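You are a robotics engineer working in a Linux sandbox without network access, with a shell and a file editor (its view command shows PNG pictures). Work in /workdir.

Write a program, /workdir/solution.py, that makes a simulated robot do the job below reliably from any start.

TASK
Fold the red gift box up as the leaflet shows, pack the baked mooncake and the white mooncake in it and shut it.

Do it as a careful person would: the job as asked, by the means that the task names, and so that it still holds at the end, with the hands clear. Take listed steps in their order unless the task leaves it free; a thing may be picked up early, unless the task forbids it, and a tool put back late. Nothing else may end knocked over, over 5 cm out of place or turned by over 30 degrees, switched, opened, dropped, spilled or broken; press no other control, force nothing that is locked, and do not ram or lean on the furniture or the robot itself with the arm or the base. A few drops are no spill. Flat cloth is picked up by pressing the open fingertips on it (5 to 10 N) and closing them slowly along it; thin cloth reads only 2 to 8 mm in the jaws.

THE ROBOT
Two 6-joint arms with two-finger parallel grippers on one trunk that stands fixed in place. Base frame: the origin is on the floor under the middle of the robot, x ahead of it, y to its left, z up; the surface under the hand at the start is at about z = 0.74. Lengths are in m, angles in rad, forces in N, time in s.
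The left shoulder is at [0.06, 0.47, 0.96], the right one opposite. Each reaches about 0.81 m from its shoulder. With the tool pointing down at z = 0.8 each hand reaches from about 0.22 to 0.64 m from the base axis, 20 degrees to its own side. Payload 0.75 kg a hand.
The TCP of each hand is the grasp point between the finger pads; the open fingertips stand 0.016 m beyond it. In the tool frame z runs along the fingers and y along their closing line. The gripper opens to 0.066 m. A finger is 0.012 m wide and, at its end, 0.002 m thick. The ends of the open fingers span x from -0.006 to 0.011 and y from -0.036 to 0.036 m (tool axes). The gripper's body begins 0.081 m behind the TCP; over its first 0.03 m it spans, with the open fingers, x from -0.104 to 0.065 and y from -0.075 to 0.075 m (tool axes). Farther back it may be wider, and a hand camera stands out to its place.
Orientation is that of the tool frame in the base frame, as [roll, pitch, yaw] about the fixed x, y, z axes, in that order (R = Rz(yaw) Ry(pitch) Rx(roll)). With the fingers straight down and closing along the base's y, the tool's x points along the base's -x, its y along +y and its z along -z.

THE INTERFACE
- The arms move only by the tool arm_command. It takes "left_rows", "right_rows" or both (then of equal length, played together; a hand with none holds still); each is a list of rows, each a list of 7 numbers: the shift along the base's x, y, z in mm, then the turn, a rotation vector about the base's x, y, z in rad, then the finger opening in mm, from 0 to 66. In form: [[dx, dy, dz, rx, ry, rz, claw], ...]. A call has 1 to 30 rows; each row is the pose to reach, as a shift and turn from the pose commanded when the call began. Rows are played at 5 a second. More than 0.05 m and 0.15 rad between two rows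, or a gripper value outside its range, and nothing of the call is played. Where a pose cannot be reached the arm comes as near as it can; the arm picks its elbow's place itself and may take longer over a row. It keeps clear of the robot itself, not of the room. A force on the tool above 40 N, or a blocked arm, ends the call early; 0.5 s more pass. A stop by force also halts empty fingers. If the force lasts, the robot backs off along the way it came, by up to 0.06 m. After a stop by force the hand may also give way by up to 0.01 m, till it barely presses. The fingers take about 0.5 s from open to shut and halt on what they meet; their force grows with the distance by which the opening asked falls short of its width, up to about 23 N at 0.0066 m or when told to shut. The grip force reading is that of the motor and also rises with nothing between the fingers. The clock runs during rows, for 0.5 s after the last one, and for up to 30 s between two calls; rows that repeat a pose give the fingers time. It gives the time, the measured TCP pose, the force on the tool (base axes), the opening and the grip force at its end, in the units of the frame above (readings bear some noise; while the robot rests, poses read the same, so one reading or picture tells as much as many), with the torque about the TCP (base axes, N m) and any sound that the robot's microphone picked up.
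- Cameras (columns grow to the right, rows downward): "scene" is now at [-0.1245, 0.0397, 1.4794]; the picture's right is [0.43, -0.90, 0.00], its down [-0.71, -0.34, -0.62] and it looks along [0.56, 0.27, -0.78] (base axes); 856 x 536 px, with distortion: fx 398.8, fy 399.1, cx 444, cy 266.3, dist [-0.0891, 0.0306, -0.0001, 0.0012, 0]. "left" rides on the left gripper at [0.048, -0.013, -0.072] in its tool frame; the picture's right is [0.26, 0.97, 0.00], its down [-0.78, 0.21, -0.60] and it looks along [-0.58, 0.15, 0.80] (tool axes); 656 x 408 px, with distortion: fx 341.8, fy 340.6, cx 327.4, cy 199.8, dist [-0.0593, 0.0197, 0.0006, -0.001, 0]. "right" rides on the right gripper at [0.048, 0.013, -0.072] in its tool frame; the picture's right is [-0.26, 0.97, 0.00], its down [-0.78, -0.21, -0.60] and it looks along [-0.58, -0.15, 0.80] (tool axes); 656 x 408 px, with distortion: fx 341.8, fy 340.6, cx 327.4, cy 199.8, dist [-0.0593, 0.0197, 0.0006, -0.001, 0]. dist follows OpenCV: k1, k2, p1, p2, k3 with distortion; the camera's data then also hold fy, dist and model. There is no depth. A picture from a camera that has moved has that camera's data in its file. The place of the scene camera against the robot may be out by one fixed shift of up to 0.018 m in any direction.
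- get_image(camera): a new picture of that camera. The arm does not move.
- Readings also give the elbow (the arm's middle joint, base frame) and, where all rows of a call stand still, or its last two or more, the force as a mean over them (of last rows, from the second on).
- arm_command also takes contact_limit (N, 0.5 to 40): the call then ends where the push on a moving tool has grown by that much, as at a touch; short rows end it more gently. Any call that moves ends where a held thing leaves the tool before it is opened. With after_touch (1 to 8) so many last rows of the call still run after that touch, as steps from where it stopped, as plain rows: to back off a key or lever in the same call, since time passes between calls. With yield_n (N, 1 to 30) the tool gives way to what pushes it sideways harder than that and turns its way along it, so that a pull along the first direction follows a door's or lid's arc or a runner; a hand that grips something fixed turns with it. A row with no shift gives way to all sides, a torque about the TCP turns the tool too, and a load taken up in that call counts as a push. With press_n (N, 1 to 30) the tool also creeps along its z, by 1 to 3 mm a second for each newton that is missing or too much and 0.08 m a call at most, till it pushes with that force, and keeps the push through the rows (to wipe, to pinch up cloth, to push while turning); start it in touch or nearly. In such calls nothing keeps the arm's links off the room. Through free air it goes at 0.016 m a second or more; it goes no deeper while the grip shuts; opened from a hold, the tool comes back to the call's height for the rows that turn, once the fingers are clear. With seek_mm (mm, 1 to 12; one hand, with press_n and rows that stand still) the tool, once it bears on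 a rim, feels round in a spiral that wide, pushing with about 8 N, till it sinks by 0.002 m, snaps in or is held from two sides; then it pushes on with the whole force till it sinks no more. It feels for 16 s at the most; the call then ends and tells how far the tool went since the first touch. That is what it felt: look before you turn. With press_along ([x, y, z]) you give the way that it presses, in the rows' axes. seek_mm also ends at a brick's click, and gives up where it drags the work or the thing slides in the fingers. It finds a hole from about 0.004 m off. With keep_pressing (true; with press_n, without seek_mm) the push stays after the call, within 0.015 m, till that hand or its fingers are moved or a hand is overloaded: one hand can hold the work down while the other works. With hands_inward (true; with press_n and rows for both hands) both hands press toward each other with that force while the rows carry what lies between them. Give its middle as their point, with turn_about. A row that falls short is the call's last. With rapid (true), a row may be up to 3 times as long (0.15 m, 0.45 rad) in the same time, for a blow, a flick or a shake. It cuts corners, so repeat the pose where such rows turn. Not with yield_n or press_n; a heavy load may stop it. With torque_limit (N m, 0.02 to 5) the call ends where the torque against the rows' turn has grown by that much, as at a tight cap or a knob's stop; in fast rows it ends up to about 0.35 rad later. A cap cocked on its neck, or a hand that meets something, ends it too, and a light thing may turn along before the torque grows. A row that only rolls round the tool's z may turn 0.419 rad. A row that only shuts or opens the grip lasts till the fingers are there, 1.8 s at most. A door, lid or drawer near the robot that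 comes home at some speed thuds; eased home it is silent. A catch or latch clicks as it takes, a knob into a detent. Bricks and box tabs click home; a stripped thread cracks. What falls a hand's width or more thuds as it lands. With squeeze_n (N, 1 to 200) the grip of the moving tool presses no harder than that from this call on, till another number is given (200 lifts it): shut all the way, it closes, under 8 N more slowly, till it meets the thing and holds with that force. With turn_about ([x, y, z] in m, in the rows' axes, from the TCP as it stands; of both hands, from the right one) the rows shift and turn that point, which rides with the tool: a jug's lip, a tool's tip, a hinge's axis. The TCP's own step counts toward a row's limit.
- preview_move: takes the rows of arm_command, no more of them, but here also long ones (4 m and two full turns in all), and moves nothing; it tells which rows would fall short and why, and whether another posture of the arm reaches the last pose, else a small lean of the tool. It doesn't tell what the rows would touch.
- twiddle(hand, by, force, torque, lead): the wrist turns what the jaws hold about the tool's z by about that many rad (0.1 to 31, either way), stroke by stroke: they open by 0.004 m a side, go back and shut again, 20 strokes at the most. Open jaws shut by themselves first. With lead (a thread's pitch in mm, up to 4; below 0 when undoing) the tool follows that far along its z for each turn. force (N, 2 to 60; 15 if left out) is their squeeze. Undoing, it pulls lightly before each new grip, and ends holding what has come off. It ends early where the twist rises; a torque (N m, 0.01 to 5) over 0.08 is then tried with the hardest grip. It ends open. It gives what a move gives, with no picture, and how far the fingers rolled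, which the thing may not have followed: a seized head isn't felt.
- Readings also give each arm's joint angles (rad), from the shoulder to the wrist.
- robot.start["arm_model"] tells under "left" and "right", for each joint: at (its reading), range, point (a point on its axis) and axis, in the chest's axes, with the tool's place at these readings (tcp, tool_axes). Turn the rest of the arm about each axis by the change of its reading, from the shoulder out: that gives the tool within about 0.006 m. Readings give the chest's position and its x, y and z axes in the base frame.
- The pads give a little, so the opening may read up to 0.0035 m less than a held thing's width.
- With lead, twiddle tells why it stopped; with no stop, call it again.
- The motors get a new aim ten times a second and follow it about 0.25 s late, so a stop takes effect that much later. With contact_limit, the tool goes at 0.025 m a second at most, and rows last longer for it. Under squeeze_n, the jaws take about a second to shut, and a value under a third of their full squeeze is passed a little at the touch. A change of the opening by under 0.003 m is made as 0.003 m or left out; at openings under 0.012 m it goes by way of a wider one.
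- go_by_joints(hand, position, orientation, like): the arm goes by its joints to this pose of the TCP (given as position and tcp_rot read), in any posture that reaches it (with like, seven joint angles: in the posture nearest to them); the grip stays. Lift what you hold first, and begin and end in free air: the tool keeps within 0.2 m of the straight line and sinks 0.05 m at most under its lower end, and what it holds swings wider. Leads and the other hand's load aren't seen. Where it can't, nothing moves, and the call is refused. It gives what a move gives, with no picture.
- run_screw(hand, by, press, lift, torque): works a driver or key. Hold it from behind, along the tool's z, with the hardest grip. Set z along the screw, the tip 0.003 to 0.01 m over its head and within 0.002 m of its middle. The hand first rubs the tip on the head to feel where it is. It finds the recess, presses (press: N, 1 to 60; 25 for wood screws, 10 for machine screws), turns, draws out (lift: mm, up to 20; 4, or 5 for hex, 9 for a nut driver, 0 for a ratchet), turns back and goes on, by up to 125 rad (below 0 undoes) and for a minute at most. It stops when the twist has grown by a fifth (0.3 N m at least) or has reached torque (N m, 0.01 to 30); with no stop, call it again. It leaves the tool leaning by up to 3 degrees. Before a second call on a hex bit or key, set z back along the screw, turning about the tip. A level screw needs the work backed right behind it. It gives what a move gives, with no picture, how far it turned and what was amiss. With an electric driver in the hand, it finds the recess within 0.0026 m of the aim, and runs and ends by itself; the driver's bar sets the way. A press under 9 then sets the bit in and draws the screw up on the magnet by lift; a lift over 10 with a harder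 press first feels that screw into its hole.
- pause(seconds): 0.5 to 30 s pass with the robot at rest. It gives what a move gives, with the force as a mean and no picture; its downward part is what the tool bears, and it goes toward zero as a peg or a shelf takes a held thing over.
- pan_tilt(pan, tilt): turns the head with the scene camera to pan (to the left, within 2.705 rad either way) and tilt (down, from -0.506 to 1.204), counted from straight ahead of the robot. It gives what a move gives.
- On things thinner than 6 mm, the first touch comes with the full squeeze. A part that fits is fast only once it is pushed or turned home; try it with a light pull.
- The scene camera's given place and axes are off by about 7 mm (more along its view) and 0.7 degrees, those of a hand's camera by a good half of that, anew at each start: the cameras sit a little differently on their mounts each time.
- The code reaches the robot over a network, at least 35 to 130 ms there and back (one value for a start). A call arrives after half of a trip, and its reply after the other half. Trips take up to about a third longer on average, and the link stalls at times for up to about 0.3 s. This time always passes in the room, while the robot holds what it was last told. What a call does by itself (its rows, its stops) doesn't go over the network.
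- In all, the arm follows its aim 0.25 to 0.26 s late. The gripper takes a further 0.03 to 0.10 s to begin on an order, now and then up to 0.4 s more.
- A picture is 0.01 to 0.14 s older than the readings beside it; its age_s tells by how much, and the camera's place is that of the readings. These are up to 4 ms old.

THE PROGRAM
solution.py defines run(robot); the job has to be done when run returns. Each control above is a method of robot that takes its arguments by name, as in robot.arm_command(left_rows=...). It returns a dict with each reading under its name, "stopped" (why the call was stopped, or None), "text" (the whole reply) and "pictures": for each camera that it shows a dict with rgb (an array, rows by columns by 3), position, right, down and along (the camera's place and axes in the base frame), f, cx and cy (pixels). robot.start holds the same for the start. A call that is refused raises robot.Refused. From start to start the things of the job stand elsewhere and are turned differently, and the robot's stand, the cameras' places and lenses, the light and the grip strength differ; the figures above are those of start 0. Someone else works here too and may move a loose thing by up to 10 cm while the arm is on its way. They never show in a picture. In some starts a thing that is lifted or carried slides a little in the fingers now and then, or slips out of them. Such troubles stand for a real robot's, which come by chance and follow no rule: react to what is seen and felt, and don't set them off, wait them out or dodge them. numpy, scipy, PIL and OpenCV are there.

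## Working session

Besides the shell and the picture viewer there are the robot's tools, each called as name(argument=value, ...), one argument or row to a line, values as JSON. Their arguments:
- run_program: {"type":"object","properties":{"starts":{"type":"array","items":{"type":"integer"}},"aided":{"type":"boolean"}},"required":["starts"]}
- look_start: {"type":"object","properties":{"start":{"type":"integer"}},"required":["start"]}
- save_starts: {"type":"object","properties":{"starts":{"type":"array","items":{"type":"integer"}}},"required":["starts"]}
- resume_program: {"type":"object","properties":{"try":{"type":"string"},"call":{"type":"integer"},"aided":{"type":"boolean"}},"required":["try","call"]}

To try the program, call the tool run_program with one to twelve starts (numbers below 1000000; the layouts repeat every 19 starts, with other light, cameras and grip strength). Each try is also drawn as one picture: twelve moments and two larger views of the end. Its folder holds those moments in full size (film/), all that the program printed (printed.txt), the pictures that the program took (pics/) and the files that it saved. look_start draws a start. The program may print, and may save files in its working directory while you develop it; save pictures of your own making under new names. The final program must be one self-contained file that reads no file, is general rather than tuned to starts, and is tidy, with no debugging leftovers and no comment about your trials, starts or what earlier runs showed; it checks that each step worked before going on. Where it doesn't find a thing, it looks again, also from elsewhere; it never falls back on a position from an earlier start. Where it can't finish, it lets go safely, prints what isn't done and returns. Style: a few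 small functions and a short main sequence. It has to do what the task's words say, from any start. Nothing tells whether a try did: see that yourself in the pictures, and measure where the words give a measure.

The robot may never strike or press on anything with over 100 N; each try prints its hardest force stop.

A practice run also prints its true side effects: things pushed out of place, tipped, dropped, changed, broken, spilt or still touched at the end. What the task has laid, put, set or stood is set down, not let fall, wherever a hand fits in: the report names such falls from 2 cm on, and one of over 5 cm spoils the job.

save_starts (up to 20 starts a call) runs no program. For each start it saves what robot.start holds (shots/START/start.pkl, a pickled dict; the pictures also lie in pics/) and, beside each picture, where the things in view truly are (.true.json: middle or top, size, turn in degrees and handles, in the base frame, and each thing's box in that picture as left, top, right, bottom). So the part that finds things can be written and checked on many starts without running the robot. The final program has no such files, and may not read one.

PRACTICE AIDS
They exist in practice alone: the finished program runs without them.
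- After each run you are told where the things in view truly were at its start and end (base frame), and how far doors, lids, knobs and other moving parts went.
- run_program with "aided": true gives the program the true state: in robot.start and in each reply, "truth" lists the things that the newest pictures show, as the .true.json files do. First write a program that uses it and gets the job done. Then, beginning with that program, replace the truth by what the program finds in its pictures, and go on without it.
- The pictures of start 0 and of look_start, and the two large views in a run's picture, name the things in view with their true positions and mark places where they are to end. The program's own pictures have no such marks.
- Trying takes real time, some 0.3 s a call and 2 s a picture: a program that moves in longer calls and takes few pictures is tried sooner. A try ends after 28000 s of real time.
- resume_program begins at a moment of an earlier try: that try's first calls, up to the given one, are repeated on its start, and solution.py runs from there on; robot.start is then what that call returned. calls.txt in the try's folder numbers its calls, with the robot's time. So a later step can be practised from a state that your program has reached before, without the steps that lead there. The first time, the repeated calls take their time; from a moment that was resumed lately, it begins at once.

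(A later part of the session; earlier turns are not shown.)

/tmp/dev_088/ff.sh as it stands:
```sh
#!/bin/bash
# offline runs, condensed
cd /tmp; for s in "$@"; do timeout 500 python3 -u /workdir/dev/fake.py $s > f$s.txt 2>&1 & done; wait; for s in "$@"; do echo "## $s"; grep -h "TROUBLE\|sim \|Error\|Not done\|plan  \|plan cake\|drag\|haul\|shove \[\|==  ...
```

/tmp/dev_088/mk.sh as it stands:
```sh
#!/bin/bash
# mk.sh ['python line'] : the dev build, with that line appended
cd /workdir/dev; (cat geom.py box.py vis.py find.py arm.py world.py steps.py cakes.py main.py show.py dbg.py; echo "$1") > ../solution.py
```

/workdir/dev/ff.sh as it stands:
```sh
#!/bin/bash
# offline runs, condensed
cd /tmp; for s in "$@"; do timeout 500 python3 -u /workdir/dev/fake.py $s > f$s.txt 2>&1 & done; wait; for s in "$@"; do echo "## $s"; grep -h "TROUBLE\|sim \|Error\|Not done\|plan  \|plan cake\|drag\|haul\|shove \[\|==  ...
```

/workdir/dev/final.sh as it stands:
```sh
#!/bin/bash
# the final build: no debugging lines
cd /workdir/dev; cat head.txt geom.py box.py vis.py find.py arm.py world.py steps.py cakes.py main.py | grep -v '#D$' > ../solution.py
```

```bash
cd /workdir; sed -n 1,470p solution.py
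```

```text
"""Fold the red gift box from its flat blank, pack both mooncakes in it and shut it."""
import re
from contextlib import contextmanager, suppress
from itertools import product
from types import SimpleNamespace

import cv2
import numpy as np
import scipy.linalg
from scipy.spatial import cKDTree
from scipy.spatial.transform import Rotation

X, Y, Z = np.eye(3)
TABLE = 740.0                      # all lengths are in mm


def unit(v):
    v = np.asarray(v, float)
    return v / np.linalg.norm(v)


def rot(axis, degrees):
    return cv2.Rodrigues(unit(axis) * np.radians(degrees))[0]


def rotvec(R):
    return Rotation.from_matrix(R).as_rotvec()


def frame(R=np.eye(3), p=(0, 0, 0)):
    T = np.eye(4)
    T[:3, :3], T[:3, 3] = R, p
    return T


def about(point, R):
    return frame(R, point - R @ point)


def nudge(point, step):
    """A shift step[:3] with a turn step[3:] about the point."""
    return frame(p=step[:3]) @ about(point, cv2.Rodrigues(np.array(step[3:], float))[0])


def apply(T, points):
    return np.asarray(points, float) @ T[:3, :3].T + T[:3, 3]


inv = np.linalg.inv

# ---------------------------------------------------------------- the box
# Box frame: origin on the table under the middle of the bottom, y toward the lid.
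CARD = 2.9


def mirrored(half):
    return half + [(-x, y) for x, y in reversed(half)]


def make_panels():
    """name: (parent, point on the hinge, direction away from the hinge, outline), lying flat."""
    panels = {
        'bottom': (None, (0, 0), (0, 1), mirrored([(81.5, -51.6), (81.5, 51.6)])),
        'front': ('bottom', (0, -51.6), (0, -1), mirrored([(82.7, -102.8), (82.7, -56), (81, -51.6)])),
        'top': ('front', (0, -102.8), (0, -1), mirrored([(78.5, -109.6), (78.5, -102.8)])),
        'inner': ('top', (0, -109.6), (0, -1), mirrored(
            [(27.5, -157.8), (30, -160.8), (60, -160.8), (62.5, -157.8), (76.2, -157.8), (78.5, -109.6)])),
        'back': ('bottom', (0, 51.6), (0, 1), mirrored([(80.9, 51.6), (80.9, 102.6)])),
        'lid': ('back', (0, 102.6), (0, 1), mirrored([(76.9, 102.6), (76.9, 195.6)])),
        'flap': ('lid', (0, 195.6), (0, 1), mirrored([(71.5, 195.6), (60, 237.7)])),
    }
    for s, mark in ((1, '+'), (-1, '-')):
        for name, parent, hinge, away, outline in (
                ('side', 'bottom', (81.5, 0), (1, 0), [(81.5, -48.2), (132, -48.2), (132, 48.2), (81.5, 48.2)]),
                ('fear', 'side' + mark, (106, -48.2), (0, -1),
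                 [(84.3, -48.2), (84.3, -107.3), (120, -107.3), (130.2, -87), (130.2, -48.2)]),
                ('bear', 'side' + mark, (106, 48.2), (0, 1),
                 [(130.2, 48.2), (130.2, 87), (119.5, 106.4), (84, 106.4), (84, 48.2)]),
                ('wing', 'lid', (76.9, 164.5), (1, 0),
                 [(76.9, 108.5), (84, 109.5), (92, 115), (101, 124), (108, 135), (119, 157), (119, 172), (76.9, 189.5)])):
            panels[name + mark] = (parent, (s * hinge[0], hinge[1]), (s * away[0], away[1]),
                                   [(s * x, y) for x, y in outline][::s])
    return panels


PANELS = make_panels()
SLOTS = [[(s * x, y) for x, y in ((26, -47.2), (26, -42.3), (63, -42.3), (63, -47.2))][::s] for s in (1, -1)]


def fold(angles):
    """The frame of each panel in the box frame, at these hinge angles."""
    frames = {}
    for name, (parent, hinge, away, _) in PANELS.items():
        turn = rot(np.cross((*away, 0), Z), angles.get(name, 0))
        frames[name] = frames.get(parent, np.eye(4)) @ about(np.array((*hinge, CARD / 2)), turn)
    return frames


def family(names):
    """These panels and all that hang on them."""
    names = list(names)
    for name, (parent, *_) in PANELS.items():
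        names += [name] * (parent in names)
    return names


def make_outline():
    """Points along all edges: panel, place, outward normal, and the crease on which each lies."""
    rows = []
    for name, (_, _, _, outline) in PANELS.items():
        for loop in [outline] + (SLOTS if name == 'bottom' else []):
            for a, b in zip(np.array(loop), np.roll(loop, -1, 0)):
                count = int(np.linalg.norm(b - a) / 3)
                normal = np.cross((*unit(b - a), 0), Z) if count else None
                for point in np.linspace(a, b, count + 2)[1:-1]:
                    crease = [n for n, (parent, hinge, away, _) in PANELS.items() if parent and name in (n, parent)
                              and abs(np.dot(point - hinge, away)) < 0.1]
                    rows.append((name, (*point, CARD / 2), normal, crease[0] if crease else ''))
    return [np.array(column) for column in zip(*rows)]


def make_chart():
    """Which panel covers each square millimetre of the flat blank."""
    chart = np.full((500, 500), -1, np.int32)
    for i, (_, _, _, outline) in enumerate(PANELS.values()):
        cv2.fillPoly(chart, [np.int32(np.round(outline)) + 250], i)
    return chart


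OUTLINE, CHART = make_outline(), make_chart()


def hidden(points, eye, frames):
    """Which of these points (box frame) lie behind a panel."""
    behind = np.zeros(len(points), bool)
    for i, T in enumerate(frames.values()):
        p, e = apply(inv(T), points) - Z * CARD / 2, apply(inv(T), eye) - Z * CARD / 2
        share = p[:, 2] / (p[:, 2] - e[2] + 1e-9)
        hit = np.clip(p + share[:, None] * (e - p) + 250.5, 0, 499).astype(int)
        behind |= (share > 0) & (share < 1) & (abs(p[:, 2]) > 0.2) & (CHART[hit[:, 1], hit[:, 0]] == i)
    return behind


def visible_edges(eye, angles):
    """The edge points seen from the eye: their panels, places and normals in the panels' own frames."""
    names, points, normals, creases = OUTLINE
    frames, points = fold(angles), points.copy()
    keep = np.array([not c or angles.get(c, 0) > 40 for c in creases]) & (names != 'top')
    keep &= (names != creases) | ~np.isin(names, ('wing+', 'wing-', 'flap'))
    for name, T in frames.items():
        sight = apply(inv(T), eye) - points[names == name]
        points[names == name, 2] += CARD / 2 * np.sign(sight[:, 2])
        keep[names == name] &= abs(sight[:, 2]) > 0.12 * np.linalg.norm(sight, axis=1)
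    keep &= ~hidden(carry(frames, names, points), eye, frames)
    return names[keep], points[keep], normals[keep]


def carry(frames, names, points):
    placed = np.empty_like(points)
    for name, T in frames.items():
        placed[names == name] = apply(T, points[names == name])
    return placed

# ---------------------------------------------------------------- pictures
PIVOT = np.array([0, 0, 100.0])            # near the fingertips, in a hand camera's frame


class View:
    """A picture with its camera, and maps of what is red card and what is dark robot."""

    def __init__(self, picture):
        self.pose = frame(np.array([picture[k] for k in ('right', 'down', 'along')]).T,
                          np.array(picture['position']) * 1000)
        self.focal = np.array([picture['f'], picture.get('fy', picture['f'])])
        self.middle = np.array([picture['cx'], picture['cy']])
        self.dist = np.array(picture.get('dist', np.zeros(5)))
        self.rgb = cv2.GaussianBlur(np.float32(picture['rgb']), (0, 0), 0.8)
        self.log = np.log(self.rgb + 8)
        r, g, b = self.log.transpose(2, 0, 1)
        self.red = np.clip((r - g - np.maximum(g - b, 0) - 0.28) / 0.2, 0, 1)
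        light = self.rgb.max(2)
        dark = (light < 0.5 * max(np.percentile(light, 97), 150)) & (self.red < 0.3)
        self.dark = np.float32(cv2.morphologyEx(np.uint8(dark), cv2.MORPH_OPEN, np.ones((7, 7))))
        self.near_dark = cv2.dilate(self.dark, np.ones((7, 7)))

    def mask(self, points):
        """Take no notice of what lies within the outline of these points (base frame)."""
        outline = cv2.convexHull(np.int32(self.project(points)))
        for image in (self.dark, self.near_dark):
            cv2.fillConvexPoly(image, outline, 1)

    def pixels(self, points):
        """Points in the camera's frame to pixels."""
        depth = np.maximum(points[..., 2], 5)
        x, y = np.clip(points[..., 0] / depth, -2, 2), np.clip(points[..., 1] / depth, -2, 2)
        k1, k2, p1, p2, _ = self.dist
        rr = x * x + y * y
        gain = 1 + k1 * rr + k2 * rr * rr
        return self.middle + self.focal * np.stack([x * gain + 2 * p1 * x * y + p2 * (rr + 2 * x * x),
                                                    y * gain + 2 * p2 * x * y + p1 * (rr + 2 * y * y)], -1)

    def project(self, points):
        """Points in the base frame to pixels."""
        return self.pixels(apply(inv(self.pose), points))

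    def rays(self, pixels):
        K = np.array([[self.focal[0], 0, self.middle[0]], [0, self.focal[1], self.middle[1]], [0, 0, 1]])
        flat = cv2.undistortPoints(np.float64(pixels).reshape(-1, 1, 2), K, self.dist)[:, 0]
        return np.c_[flat, np.ones(len(flat))]

    def sample(self, image, pixels):
        return cv2.remap(image, np.float32(pixels), None, cv2.INTER_LINEAR, borderMode=cv2.BORDER_REPLICATE)

    def holds(self, pixels, margin=3):
        return ((pixels > margin) & (pixels < np.array(self.red.shape[::-1]) - margin)).all(-1)

    def card_edges(self, pixels, normals, reach):
        """How strongly red card ends at each whole step along the normals, within the reach."""
        line = pixels[:, None] + np.arange(-reach - 4, reach + 5)[None, :, None] * normals[:, None]
        log, red, dark = (self.sample(image, line) for image in (self.log, self.red, self.dark))
        step = np.linalg.norm(log[:, 5:-3] - log[:, 3:-5], axis=2)
        return step * red[:, 2:-6] * (1 - np.maximum(dark[:, 8:], dark[:, 6:-2])) * self.holds(line[:, 4:-4])


def peaks(strength, floor):
    """For each row the offset of the best peak from the middle, near ones preferred, and whether there is one."""
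    reach = strength.shape[1] // 2
    offsets = np.arange(-reach, reach + 1)
    a, b, c = strength[:, :-2], strength[:, 1:-1], strength[:, 2:]
    worth = np.where((b >= a) & (b > c) & (b > floor), np.minimum(b, 0.5), 0) * (1 - 0.7 * abs(offsets[1:-1]) / reach)
    rows, best = np.arange(len(b)), worth.argmax(1)
    a, b, c = a[rows, best], b[rows, best], c[rows, best]
    return offsets[best + 1] + 0.5 * (a - c) / np.minimum(a - 2 * b + c, -1e-6), worth[rows, best] > 0


def image_edges(view, points, tangents, outward):
    """Pixels and outward image normals of edge points given in the camera's frame."""
    pixels = view.pixels(points)
    normals = (view.pixels(points + tangents) - pixels)[:, ::-1] * (1, -1)
    normals *= np.sign(((view.pixels(points + outward) - pixels) * normals).sum(1))[:, None]
    return pixels, normals / (np.linalg.norm(normals, axis=1)[:, None] + 1e-9)


def box_edges(view, box, angles, skip=(), masked=True):
    """The box's edges as they should appear; box is its frame in the camera's frame."""
    names, points, normals = visible_edges(inv(box)[:3, 3], angles)
    frames = {name: box @ T for name, T in fold(angles).items()}
    placed = carry(frames, names, points)
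    pixels, across = image_edges(view, placed, carry(frames, names, points + np.cross(normals, Z)) - placed,
                                 carry(frames, names, points + normals) - placed)
    keep = view.holds(pixels) & (placed[:, 2] > 20) & ~np.isin(names, skip)
    if masked and keep.any():
        keep[keep] = view.sample(view.near_dark, pixels[keep, None])[:, 0] < 0.5
    return names[keep], points[keep], pixels[keep], across[keep]


def scan_hinges(view, box, angles, names, skip):
    """The angle of this hinge, or those of the front wall's three, that suit the picture best, whatever was expected."""
    def support(guess):
        _, _, pixels, normals = box_edges(view, box, {**angles, **guess}, skip)
        strength = view.card_edges(pixels, normals, 3) * (1 - abs(np.arange(-3, 4)) / 8) if len(pixels) else np.zeros((0, 1))
        return (np.interp(strength.max(1), (0.03, 0.15), (-0.6, 0.6)).sum()) - min(abs(guess[names[0]] - angles[names[0]]) / 8, 4)

    if len(names) > 1:
        guesses = [(front, bent * share, bent * (1 - share)) for front, bent, share
                   in product(np.arange(20., 95, 2), range(0, 186, 5), (0.5, 0.8)) if bent * share < 105]
    else:
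        guesses = product(np.arange(-56. if 'ear' in names[0] else -4., 150, 2))
    return max((dict(zip(names, guess)) for guess in guesses), key=support)


def fit_box(view, box, spread, angles, free, reaches, x, skip=()):
    """Move the box (a frame in the camera's frame) and its free hinges onto the picture's edges.

    spread is the covariance of its shift and turn about the fingertips, free the uncertainty of each
    free hinge. Gives that shift and turn, their covariance, the angles, and the share of edges found."""
    scale = scipy.linalg.block_diag(np.linalg.cholesky(spread), np.diag(list(free.values())))

    def state(x):
        x = scale @ x
        return nudge(PIVOT, x[:6]) @ box, {**angles, **{n: angles.get(n, 0) + d for n, d in zip(free, x[6:])}}

    def project(x):
        T, bends = state(x)
        return view.pixels(apply(T, carry(fold(bends), names, points)))

    for reach in reaches:
        names, points, pixels, normals = box_edges(view, *state(x), skip)
        if len(names) < 10:
            return None
        offset, found = peaks(view.card_edges(pixels, normals, reach), 0.08)
        J = np.stack([((project(x + 0.01 * e) - pixels) * normals).sum(1) / 0.01 for e in np.eye(len(x))], 1)
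        step, H = robust_step(J, offset, found, x, max(reach / 6, 0.6), 0.15)
        x += step
    good = found & (abs(offset - J @ step) < 1.5)
    spread = scale @ inv(H) @ scale.T
    return SimpleNamespace(step=(scale @ x)[:6], spread=spread[:6, :6], angles=state(x)[1],
                           doubt=dict(zip(free, np.sqrt(np.diag(spread)[6:]))),
                           support={n: np.where(found, 1, -2)[names == n].sum() for n in PANELS},
                           count=good.sum(), share=good.mean(), box=state(x)[0])


def find_edges(view, box, spread, angles, doubt, unsure):
    """The best fit from several starts: first without the unsure hinges, which are then sought one by one."""
    wide = np.sqrt(np.trace(spread[:3, :3])) > 6 or any(d > 6 for n, d in doubt.items() if n not in unsure)
    fit = None
    for seed in range(12):
        new = fit_box(view, box, spread, angles, doubt, (40, 40) * int(wide) + (24, 14, 8, 5, 3, 3),
                      np.random.default_rng(seed).normal(size=6 + len(doubt)) * (seed > 0), family(unsure))
        if new and (fit is None or new.count > fit.count):
            fit = new
        if fit and fit.share > 0.8 - 0.03 * seed:
            break
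    if fit and unsure:
        angles = dict(fit.angles)
        for i, names in enumerate([unsure] if 'inner' in unsure else product(unsure)):
            angles.update(scan_hinges(view, fit.box, angles, names, family(unsure[i + len(names):])))
        start = np.r_[np.linalg.solve(np.linalg.cholesky(spread), fit.step), np.zeros(len(doubt))]
        fit = fit_box(view, box, spread, angles, {**doubt, **{n: 1 if n == 'inner' else 6 for n in unsure}}, (8, 5, 3, 3), start)
    return fit


def finger_edges(gap):
    """Points, tangents and outward directions along the outline of both fingertips (tool frame)."""
    rows = []
    for side in (1, -1):
        a, b, a_up, b_up = (np.array([[8.75, 0.4, 16.85], [-1.3, 0, 15.95], [15, 13.55, -14], [-18.5, 4.6, -34]])
                            + Y * gap / 2) * (1, side, 1)
        for start, end, outward in ((a, a_up, X), (b, b_up, -X), (a, b, Z)):
            rows += [(point, unit(end - start), outward) for point in np.linspace(start, end, 14)[2:-2]]
    return [np.array(column) for column in zip(*rows)]


def fit_fingers(view, tool, gap):
    """The tool's frame in the camera's frame, from the outline of the fingertips; None if they don't show."""
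    points, tangents, outward = finger_edges(gap)
    sigma, x = np.array([4, 4, 5, 0.004, 0.004, 0.004]), np.zeros(6)

    def state(x):
        return nudge(np.zeros(3), x * sigma) @ tool

    for reach in (45, 45, 30, 15, 8, 4, 3):
        T = state(x)
        pixels, normals = image_edges(view, apply(T, points), tangents @ T[:3, :3].T, outward @ T[:3, :3].T)
        line = pixels[:, None] + np.arange(-reach - 4, reach + 5)[None, :, None] * normals[:, None]
        light, dark = view.sample(view.rgb.max(2), line), view.sample(view.dark, line)
        offset, found = peaks((light[:, 5:-3] - light[:, 3:-5]) / 200 * dark[:, :-8] * (1 - dark[:, 8:]), 0.08)
        J = np.stack([((view.pixels(apply(state(x + 0.01 * e), points)) - pixels) * normals).sum(1) / 0.01
                      for e in np.eye(6)], 1)
        step = robust_step(J, offset, found, x, max(reach / 5, 0.5))[0]
        x += step
    return state(x) if (found & (abs(offset - J @ step) < 1)).mean() > 0.85 else None


def robust_step(J, offset, found, x, scale, worth=1.0):
    """A least-squares step that shrugs off false matches; x is in units of its own uncertainty."""
    step = np.zeros(len(x))
    for _ in range(8):
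        weight = worth * found / (scale ** 2 + (offset - J @ step) ** 2)
        H = J.T @ (J * weight[:, None]) + np.eye(len(x))
        step = np.linalg.solve(H, J.T @ (weight * offset) - x)
    return step, H


def on_table(xs, ys):
    return np.stack(np.meshgrid(xs, ys, [TABLE], indexing='ij'), -1)[:, :, 0]


def redness(view, points):
    """For points in the base frame: 1 where red card shows, -1 where it does not, 0 where nothing can be told."""
    pixels = view.project(points)
    return (2 * view.sample(view.red, pixels) - 1) * (1 - view.sample(view.near_dark, pixels)) * view.holds(pixels)


def search_box(view, angles, yaws):
    """How well the box, folded like this, covers what is red where it does so best, and that place (x, y, yaw)."""
    ground, patch = on_table(np.arange(-100, 1000, 5), np.arange(-600, 850, 5)), on_table(*[np.arange(-280, 281, 5)] * 2)
    red, frames, found = np.float32(redness(view, ground)), fold(angles), []
    for yaw in yaws:
        box = frame(spin(Z, yaw), Z * TABLE)
        eye = view.pose[:3, 3] - (420, 150, 0)
        shape = np.float32(hidden(apply(inv(box), patch.reshape(-1, 3)), apply(inv(box), eye), frames).reshape(patch.shape[:2]))
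        match = cv2.matchTemplate(red, 2 * shape - cv2.dilate(shape, np.ones((7, 7))), cv2.TM_CCORR) / shape.sum()
        _, score, _, (column, row) = cv2.minMaxLoc(match)
        found.append((score, *ground[row + 56, column + 56, :2], yaw))
    return max(found)


def misfit(view, box, angles):
    """The share of the picture that is red where this box (in the camera's frame) is not, or the other way round."""
    rows, columns = np.mgrid[6:view.red.shape[0]:8, 6:view.red.shape[1]:8].reshape(2, -1)
    rays, eye = view.rays(np.c_[columns, rows]) @ box[:3, :3], inv(box)[:3, 3]
    points = eye + rays * (eye[2] / np.maximum(-rays[:, 2:], 0.1))
    red, near = view.red[rows, columns], np.linalg.norm(points, axis=1) < 260
    return np.mean(np.where(hidden(points, eye, fold(angles)), red < 0.05, near & (red > 0.95)) & (view.near_dark[rows, columns] == 0))


def roundness(view, centres):
    """How well the picture shows the outline of a cake that stands at each of these places, from -1 to 1."""
    out = np.array([rot(Z, angle) @ X for angle in range(0, 360, 12)])
    eye = view.pose[:3, 3]
    foot, top = (eye + (centres[:, None] + radius * out + height * Z - eye)
                 * ((eye[2] - TABLE) / (eye[2] - centres[:, 2] - height))[:, None, None] for radius, height in ((27.5, 1.5), (25.5, 28)))
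    rim = np.where(((foot - top) * out).sum(2, keepdims=True) > 0, foot, top)
    across, along = (np.linalg.norm(view.sample(view.log, view.project(rim + step)) - view.sample(view.log, view.project(rim - step)), axis=2)
                     for step in (2 * out, 2 * np.cross(out, Z)))
    return ((across ** 2 - along ** 2) / (across ** 2 + along ** 2 + 0.04 ** 2) * view.holds(view.project(rim))).mean(1)


def search_cake(view, baked, around, reach, least=0.68):
    """Where the baked or the white cake stands, within this reach of a place; None if it does not show."""
    span = np.arange(-reach, reach + 1, 2.5)
    centres = around + on_table(span, span) - Z * TABLE
    likely = (centres[..., 0] > PLATFORM[0]) & (centres[..., 0] < 660)
    for spot in product((-11, 11), (-11, 11), (CAKE_HEIGHT,)):
        pixels = view.project(centres + spot)
        r, _, b = np.moveaxis(view.sample(view.log, pixels), 2, 0)
        likely &= (view.sample(view.red, pixels) < 0.5) & (r - b > 0.5 if baked else (r - b < 0.4) & (view.sample(view.dark, pixels) < 0.5))
    centres = centres[likely]
    if not len(centres):
        return None
    scores = np.concatenate([roundness(view, centres[i:i + 9000]) for i in range(0, len(centres), 9000)])
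    span = np.arange(-4, 4.1, 0.5)
    centres = centres[scores.argmax()] + on_table(span, span).reshape(-1, 3) - Z * TABLE
    scores = roundness(view, centres)
    return np.average(centres, 0, np.exp(scores * 15)) if scores.max() > least else None


def table_edge(view, ground):
    """A point of the table's edge, on a grid whose first axis leads from the floor onto the table; None if it does not show."""
    pixels = view.project(ground)
    blue, seen = view.sample(view.log[..., 2], pixels), view.holds(pixels)
    rise = (np.clip(blue[4:] - blue[:-4], -0.4, 0.4) * seen[4:] * seen[:-4]).mean(1)
    return ground[rise.argmax() + 2, 0] if rise.max() > 0.12 else None

# ---------------------------------------------------------------- the arms
SHOULDER = {'left': np.array([60., 470, 960]), 'right': np.array([60., -470, 960])}
UPPER, FOREARM, HAND = np.array([59.55, 0, 300]), 300.0, 199.8
PLAY = np.array([4.8, 10.4, 7.8, 2, 2, 4]) / 1000          # rad that friction holds each joint back
GIVE = np.array([4, 2.6, 2.65, 11, 7, 20]) / 1000          # rad that it gives for each N m
DOWN = np.diag([-1., 1, -1])
TIP = np.array([3.7, 0, 16.3])                             # between the fingertips, in the tool's frame


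class Trouble(Exception):
    """A step did not go as planned."""


def spin(axis, angle):
    return cv2.Rodrigues(axis * angle)[0]


def chain(side, q):
    """The tool's frame, and a point on each joint's axis and that axis."""
    waist = spin(Z, q[0])
    upper = waist @ spin(Y, q[1])
    fore = upper @ spin(Y, q[2])
    rolled = fore @ spin(Z, q[3])
    tool = rolled @ spin(Y, q[4]) @ spin(Z, q[5])
    shoulder = SHOULDER[side]
    elbow = shoulder + upper @ UPPER
    wrist = elbow + fore[:, 2] * FOREARM
    return (frame(tool, wrist + tool[:, 2] * HAND), np.array([shoulder, shoulder, elbow, wrist, wrist, wrist]),
            np.array([Z, waist[:, 1], waist[:, 1], fore[:, 2], rolled[:, 1], tool[:, 2]]))


def joints(side, T):
    """The joint angles that put the tool there."""
    x, y, z = T[:3, 3] - T[:3, 2] * HAND - SHOULDER[side]
    upper, offset, out = np.linalg.norm(UPPER), np.arctan2(UPPER[0], UPPER[2]), np.hypot(x, y)
```

```bash
cd /workdir/dev; cat cakes.py; cat fake.py; cat main.py
```

```text
# ---------------------------------------------------------------- the cakes
GRIP_HEIGHT, ASIDE_Y = 17, -180            # where the fingertips take a cake; where cakes wait, out of the way


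def grip(centre, heading, tilt):
    R = rot(rot(Z, heading) @ X, tilt) @ lean(0, 0, heading)
    return frame(R, centre + Z * GRIP_HEIGHT - R @ TIP)


def cake_views(world, arm, T, around):
    """Poses from which to look at a cake: first from behind this gripping pose, if any, then from straight above."""
    if T is not None:
        yield raised(T, 15) @ frame(p=(25, 0, -50))
    turns = [lean(0, 0, heading) @ rot(Y, tilt) for heading in range(0, 360, 30) for tilt in (15, 30)]
    aside = apply(inv(arm.mount), (0, -30, 210))
    moves = [Move(arm, [(frame(R, around - R @ aside), 66)], (R @ inv(arm.mount)[:3, 2])[2]) for R in turns]
    for move in world.rank(moves, world.obstacles())[:6:2]:
        yield move.path[0][0]


def look_at_cake(world, arm, name, T, around):
    for pose in cake_views(world, arm, T, around):
        world.travel(arm, pose, 66)
        view = arm.view()
        DEBUGPIC(view)  #D
        cake = search_cake(view, name == 'baked', around, 120)
        print('   cake',name,NPIC,around,'seen',cake,'true',CAKE_TRUTH(arm.reply,name))  #D
        if cake is not None:
            return cake
    raise Trouble(f'the {name} cake is not where it should be')


def find_cake(world, name):
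    """Where a cake stands; if that is not known, the hands' cameras search the box and the table."""
    for spot in [world.box()[:3, 3]] + [np.array([world.edge + 140, y, TABLE]) for y in range(-160, 440, 140)]:
        if name not in world.cakes:
            arm = world.left if spot[1] > 0 else world.right
            world.park(arm.other)
            with suppress(Trouble):
                world.cakes[name] = look_at_cake(world, arm, name, None, spot)
    if name not in world.cakes:
        raise Trouble(f'cannot find the {name} cake')
    return world.cakes[name]


def reach_for_cake(world, name, goals, hows, room):
    """Choose how to carry a cake to one of these places, and bring the open fingers to just over it.
    If there is no other way, they may brush the box's walls."""
    for _ in range(6):
        cake = world.cakes.pop(name)
        obstacles, but_walls = world.obstacles(), world.obstacles([panel for panel in PANELS if panel not in family(['lid'])])
        world.cakes[name] = cake
        moves = [Move(arm, [(grip(cake, *how), 66), (raised(grip(goal, *how), 2), room - 1)],
                      penalty + abs(how[1]) / 100 + max(-how[1], 0) / 100, how=how, goal=goal)
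                 for arm, (goal, penalty), how in product(world.arms, goals, hows)]
        move = next(iter(world.rank(moves, obstacles)), None) or best(world, moves, but_walls, f'carry the {name} cake')
        arm = move.arm
        NOTE('cake %s'%(move.how,), move)  #D
        world.park(arm.other)
        world.cakes[name] = seen = look_at_cake(world, arm, name, move.path[0][0], cake)
        if np.linalg.norm(seen - cake) > 12:
            continue
        world.travel(arm, raised(grip(seen, *move.how), 45), 66)
        arm.go(raised(arm.aim, -23), pace=12)
        arm.settle()
        view = arm.view()
        DEBUGPIC(view)  #D
        close = search_cake(view, name == 'baked', seen, 20, 0.5)
        print('   close',NPIC,None if close is None else close-seen)  #D
        if close is not None and np.linalg.norm(close - seen) < 8:
            world.cakes[name] = close
            return move
        arm.rise(40)
    raise Trouble(f'the {name} cake does not show under the fingers')


def carry_cake(world, name, goals, hows, room):
    """Take a cake with a light grip and set it down at one of these places, opening by so much; gives where it stands."""
    find_cake(world, name)
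    move = reach_for_cake(world, name, goals, hows, room)
    arm, cake = move.arm, world.cakes.pop(name)
    start, end, obstacles = grip(cake, *move.how), grip(move.goal, *move.how), world.obstacles()
    distances = np.linalg.norm(np.linspace(cake, move.goal, 30)[:, None, :2] - obstacles[:, :2], axis=2)
    passed = distances.min(0) < np.minimum(distances[[0, -1]].min(0) - 2, 42)
    height = min(obstacles[passed, 2].max(initial=TABLE) - TABLE, 55) + 12
    arm.follow([(raised(start, 18),), (start,)], 8)
    arm.follow([(start, 0)], 40, squeeze_n=4)
    arm.follow([(start, 0)] * 5, 40)
    if arm.reply[arm.side + '_gripper_force'] < 3.6:
        arm.follow([(start, 0)] * 3, 40, squeeze_n=5.2)
    print('   grip %.1f'%arm.opening,arm.reply[arm.side+'_gripper_force'],'height',height)  #D
    if not 45 < arm.opening < 58:
        raise Trouble(f'the {name} cake is not in the fingers')
    arm.laden = True
    arm.follow([(raised(start, height),), (raised(end, height + TABLE - move.goal[2]),), (raised(end, 9),)], 15)
    arm.settle()
    DEBUGPIC(arm.view())  #D
    print('   grip %.1f'%arm.opening,arm.reply[arm.side+'_gripper_force'],'true',CAKE_TRUTH(arm.reply,name))  #D
    arm.go(end, pace=4)
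    arm.laden = False
    arm.follow([(end, room)] * 4, 40, squeeze_n=200)
    arm.rise(55)
    return look_at_cake(world, arm, name, end, move.goal)


def clear_table(world, slack):
    """Stand the cakes aside, so that the blank can be moved about; a far one is handed on from arm to arm."""
    hows, slots = list(product(range(0, 360, 20), (0, 15, -15, 30, -30))), max(world.edge + 55, 335) + np.array([0, 95])
    for name in sorted(set(CAKES) - set(world.packed), key=lambda name: world.cakes.get(name, Y)[1]) * 2:
        if world.cakes.get(name, Y)[1] > ASIDE_Y + slack:
            others = np.array([cake for other, cake in world.cakes.items() if other != name] + [(0, 0, 0)])
            card = apply(world.box(), world.card()[1])
            goals = [np.array([x, y, TABLE]) for y in (ASIDE_Y, -20) for x in slots[0] + 19 * np.arange(-4, 11) if x > world.edge + 50]
            goals = [(goal, abs(goal[0] - slots).min() / 60 if goal[1] == ASIDE_Y else 3) for goal in goals
                     if np.linalg.norm((card - goal)[:, :2], axis=1).min() > 55 and np.linalg.norm(others - goal, axis=1).min() > 74]
            world.cakes[name] = carry_cake(world, name, goals, hows, 62)


def pack_cake(world, name):
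    """Set a cake down in the box, beside the other one; one that has fallen in is taken up and set down anew."""
    def in_box():
        return apply(inv(world.box()), find_cake(world, name))[:2]

    def in_place():
        x, y = in_box()
        return 16 < abs(x) < 47 and -11 < y < 22

    inside = within_walls(in_box())
    if inside:
        world.cakes[name] = look_at_cake(world, world.right, name, None, apply(world.box(), (*in_box(), CARD)))
    else:
        slide(world, LID_Y)
    world.inspect(world.right)
    spots = [-np.sign(x) * np.clip(61 - abs(x), 31, 45) for x, _, _ in world.packed.values()] or (31, -31)
    headings = np.degrees(world.place[2]) + np.array([40, -40, 140, -140] + [58, -58, 122, -122] * int(inside))
    for _ in range(3):
        if world.mishaps < 4 or not in_place():
            world.cakes[name] = carry_cake(world, name, [(apply(world.box(), (x, 2.5, CARD)), 0) for x in spots],
                                           list(product(headings, (0, 8, -8))), 59)
        print('   packed',in_box(),tstr(world.right.reply))  #D
        if in_place():
            world.packed[name] = np.r_[in_box(), CARD]
            del world.cakes[name]
            return
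    raise Trouble(f'the {name} cake is not in its place')
"""A kinematic stand-in for the robot, for checking plans offline."""
import pickle,sys,numpy as np,time
sys.path.insert(0,'/workdir'); import solution as S
from scipy.spatial.transform import Rotation
class Fake:
    Refused=RuntimeError
    def __init__(s,start=16):
        s.start=pickle.load(open(f'/workdir/shots/{start}/start.pkl','rb')); s.r=dict(s.start); s.t=0; s.n=0
    def sync(s,w):
        s.w=w
    def out(s,side,T,gap=None):
        q=S.joints(side,T); q=q+S.give(side,q,np.zeros(3)); T=S.chain(side,q)[0]
        s.r[side+'_position']=list(T[:3,3]/1000); s.r[side+'_tcp_rot']=list(Rotation.from_matrix(T[:3,:3]).as_euler('xyz'))
        s.r[side+'_joint angles']=np.insert(q*(np.array([-1,1,1,-1,1,-1]) if side=='left' else 1),2,0)
        if gap is not None: s.r[side+"_finger_gap"]=(55 if gap==42 else 52 if gap==0 and s.soft else 8.6 if gap==0 and s.wall else gap)/1000
        s.n+=1; return dict(s.r,stopped=None)
    def go_by_joints(s,hand,position,orientation,like=None):
        s.t+=3; return s.out(hand,S.frame(Rotation.from_euler('xyz',orientation).as_matrix(),np.array(position)*1000))
    soft=wall=False
    def arm_command(s,left_rows=None,right_rows=None,**o):
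        s.wall=o.get('squeeze_n')==12
        s.soft=o.get('squeeze_n',4 if s.soft else 0)==4
        s.r['heard']='click click' if o.get('squeeze_n')==8 else None
        for side,rows in (('left',left_rows),('right',right_rows)):
            if rows:
                p=np.zeros(7)
                for r in rows:
                    assert np.linalg.norm(np.array(r[:3])-p[:3])<50,(r,p)
                    assert (Rotation.from_rotvec(r[3:6])*Rotation.from_rotvec(p[3:6]).inv()).magnitude()<0.15,(r,p)
                    p=np.array(r)
                s.t+=len(rows)*0.2+0.6; res=s.out(side,getattr(s.w,side).command,rows[-1][6])
        return res
    def get_image(s,camera): return s.start
    def pause(s,seconds): s.t+=seconds; return dict(s.r,time_s=s.t)
def offline(start=16):
    import json
    f=Fake(start); init=S.World.__init__
    def new(self,robot): init(self,robot); robot.sync(self)
    S.World.__init__=new
    def look(self,arm,*a,**k):
        f.n+=1; f.pics+=1; self.doubt={k:2 for k in self.doubt}; self.spread[24:,24:]=np.diag([1,1,1e-4])
        for n in a:
            if n.startswith('wing'): self.angles[n]=max(self.angles[n],96) if self.angles[n]>80 else self.angles[n]
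        return True
    def survey(self,measure):
        P=json.load(open('/workdir/dev/trueposes.json'))[start]
        t={c['name']:c for c in json.load(open(f'/workdir/shots/{start}/pics/000_scene.true.json'))['things']}
        if not self.cakes and not self.packed:
            self.place[:]=P[0]*1000,P[1]*1000,P[2]; self.cakes={n:np.array([*t[n+' mooncake']['centre'][:2],.74])*1000 for n in S.CAKES}
        self.loosen(18,4); measure(self.left)
    f.pics=0
    S.World.look=look; S.World.survey=survey; S.Arm.view=lambda *a:None; S.DEBUGPIC=lambda *a:None; S.save=lambda *a:None
    S.search_cake=lambda v,b,around,r,l=0:around; S.table_edge=lambda v,g:(S.EDGES[start],S.RIGHTS[start],0); S.tstr=lambda o:''; S.rep=lambda *a:None
    return f
if __name__=='__main__':
    f=offline(int(sys.argv[1]) if sys.argv[1:] else 16); t=time.time()
    if sys.argv[2:]: S.LAST=int(sys.argv[2])
    S.run(f); print('sim',f.t,'calls',f.n,'pics',f.pics,'cpu',time.time()-t)


# ---------------------------------------------------------------- the job
def find_edge(world, heading, spots, ground):
    """Look for an edge of the table with the right hand, from over one of these spots."""
    for spot in spots:
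        world.travel(world.right, frame(lean(0, 0, heading), (*spot, TABLE + 200)), 66)
        view = world.right.view()
        DEBUGPIC(view)  #D
        if (point := table_edge(view, ground)) is not None:
            return point
    raise Trouble("cannot make out the table's edge")


def get_bearings(world):
    """Find the box and the cakes, learn the arms' errors from the blank, and find the table's near right corner."""
    world.forget()
    for arm in world.arms:
        arm.bend_elbow()
        arm.anchor(REST[arm.side])
    world.survey(world.calibrate)
    world.calibrate(world.right)
    world.edge, _, _ = find_edge(world, 180, product((280, 320, 245), [-200]), on_table(np.arange(140, 400, 2), np.arange(-200, 60, 4)))
    _, right, _ = find_edge(world, 10, product([world.edge + 90], (-210, -290, -150)),
                            on_table(world.edge + np.arange(30, 130, 3), np.arange(-560, -170, 2)).swapaxes(0, 1))
    world.alley = right + np.array(ALLEY)


def lay_out(world):
    clear_table(world, 15)
    slide(world, TWO_HANDS_Y)
    for arm in world.arms[::-1]:
        world.calibrate(arm)


def let_go(world):
    """Take both hands off whatever they touch, and up."""
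    for arm in world.arms:
        arm.halted()
        arm.laden, arm.gap = False, arm.opening
        with suppress(Trouble, world.robot.Refused):
            arm.go(gap=min(arm.opening + 8, 66) if arm.opening > 1.5 else 0, squeeze_n=200)
        with suppress(Trouble, world.robot.Refused):
            arm.go(raised(arm.aim, max(TABLE + 170 - arm.aim[2, 3], 0)), pace=12)


def recover(world):
    """After a mishap: find everything anew, and measure the hinges that may have moved."""
    for arm in world.arms:
        world.park(arm)
        arm.anchor(arm.aim)
    world.survey(lambda arm: world.inspect(arm, *world.handled or ['bottom']))
    if world.angles['back'] < 25:
        clear_table(world, 35)


def attempt(world, step, *names):
    for world.mishaps in range(len(OTHER_PLACES)):
        try:
            if world.mishaps and step is not get_bearings:
                recover(world)
            return step(world, *names)
        except (Trouble, world.robot.Refused) as trouble:
            print('TROUBLE',step.__name__,names,trouble,'|',tstr(world.left.reply))  #D
            let_go(world)
            reason = str(trouble)
    raise Trouble(reason)


STEPS = [(get_bearings,), (lay_out,), (lift_edge, 'top'), (crease, 'side+'), (crease, 'side-'),
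         (fold_ear, 'fear+'), (fold_ear, 'bear+'), (fold_ear, 'fear-'), (fold_ear, 'bear-'), (crease, 'front'), (lock_front,),
         (lift_edge, 'wing+'), (lift_edge, 'wing-'), (lift_edge, 'flap'), (crease, 'wing+'), (crease, 'wing-'), (crease, 'flap'),
         (raise_back,), (pack_cake, 'baked'), (pack_cake, 'white'), (shut_lid,)]


def run(robot):
    world = World(robot)
    world, first = BEGIN(world)  #D
    for i, (step, *names) in enumerate(STEPS):
        if i < first: continue  #D
        if not MARK(world, i): break  #D
        try:
            attempt(world, step, *names)
        except Trouble as trouble:
            print(f'Not done ({trouble}):', ', '.join(' '.join([step.__name__, *names]) for step, *names in STEPS[i:]))
            return
    for arm in world.arms:
        world.park(arm)
```

```bash
cd /workdir/dev; sed -i "s/s.soft=o.get('squeeze_n',4 if s.soft else 0)==4/s.soft=o.get('squeeze_n',4 if s.soft else 0) in (4,5.2)/" fake.py; ./mk.sh; ./ff.sh 0 8; ./final.sh
```

```text
## 0
== 0;== 1; d to [400. 232.] ; s -20 to [387. 247.] ; d to [436. 232.] ; s -20 to [429. 250.] ; d to [535. 232.] ; s -20 to [534. 252.] ; d to [373. 260.] ; s -20 to [359. 220.] ; d to [373. 316.] ; s -50 to [290. 256.] ; s -11 to [267. 253.] ; d to [337. 50.] ;== 2; d to [341. 160.] ;== 3; d to [341. 50.] ;== 4; d to [359. 160.] ; d to [373. 160.] ; d to [359. 50.] ; d to [380. 50.] ;== 5; d to [359. 50.] ;== 6; d to [386. 50.] ;== 7; plan | r 0.43 | l 0.80;== 8; d to [358. 50.] ;== 9; d to [386. 50.] ; plan | r 0.41 | l 0.83;== 10; plan | r 0.82 | l 0.69;== 11; haul l 0.38 grip 8.6 to [405. 160.] ;== 12;== 13;== 14; d to [352. -70.] ;== 15; haul r 0.04 grip 8.6 to [386. -70.] ; haul r 0.00 grip 8.6 to [372. -70.] ;== 16; haul r 0.00 grip 8.6 to [386. -70.] ;== 17;==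 18;== 19; plan cake (np.float64(140.0), 0) | r 0.81;== 20;sim 1291.3999999999985 calls 685 pics 133 cpu 154.03713941574097;
## 8
== 0;== 1; plan cake (0, 30) | r 0.86; d to [423. 246.] ; s 20 to [411. 262.] ; d to [414. 176.] ; s 42 to [376. 191.] ; d to [405. 50.] ;== 2; d to [405. 160.] ;== 3; d to [405. 50.] ;== 4; d to [405. 160.] ; d to [405. 50.] ;== 5;== 6;== 7;== 8; plan | l 0.22 | r 0.84;== 9; plan | r 0.50 | l 0.83;== 10;== 11; haul l 0.42 grip 8.6 to [405. 160.] ;== 12;== 13;== 14; d to [405. -70.] ;== 15;== 16;== 17;== 18;== 19; plan cake (np.float64(140.0), 0) | r 0.82;== 20;sim 1058.3999999999992 calls 542 pics 100 cpu 90.70905828475952;
```

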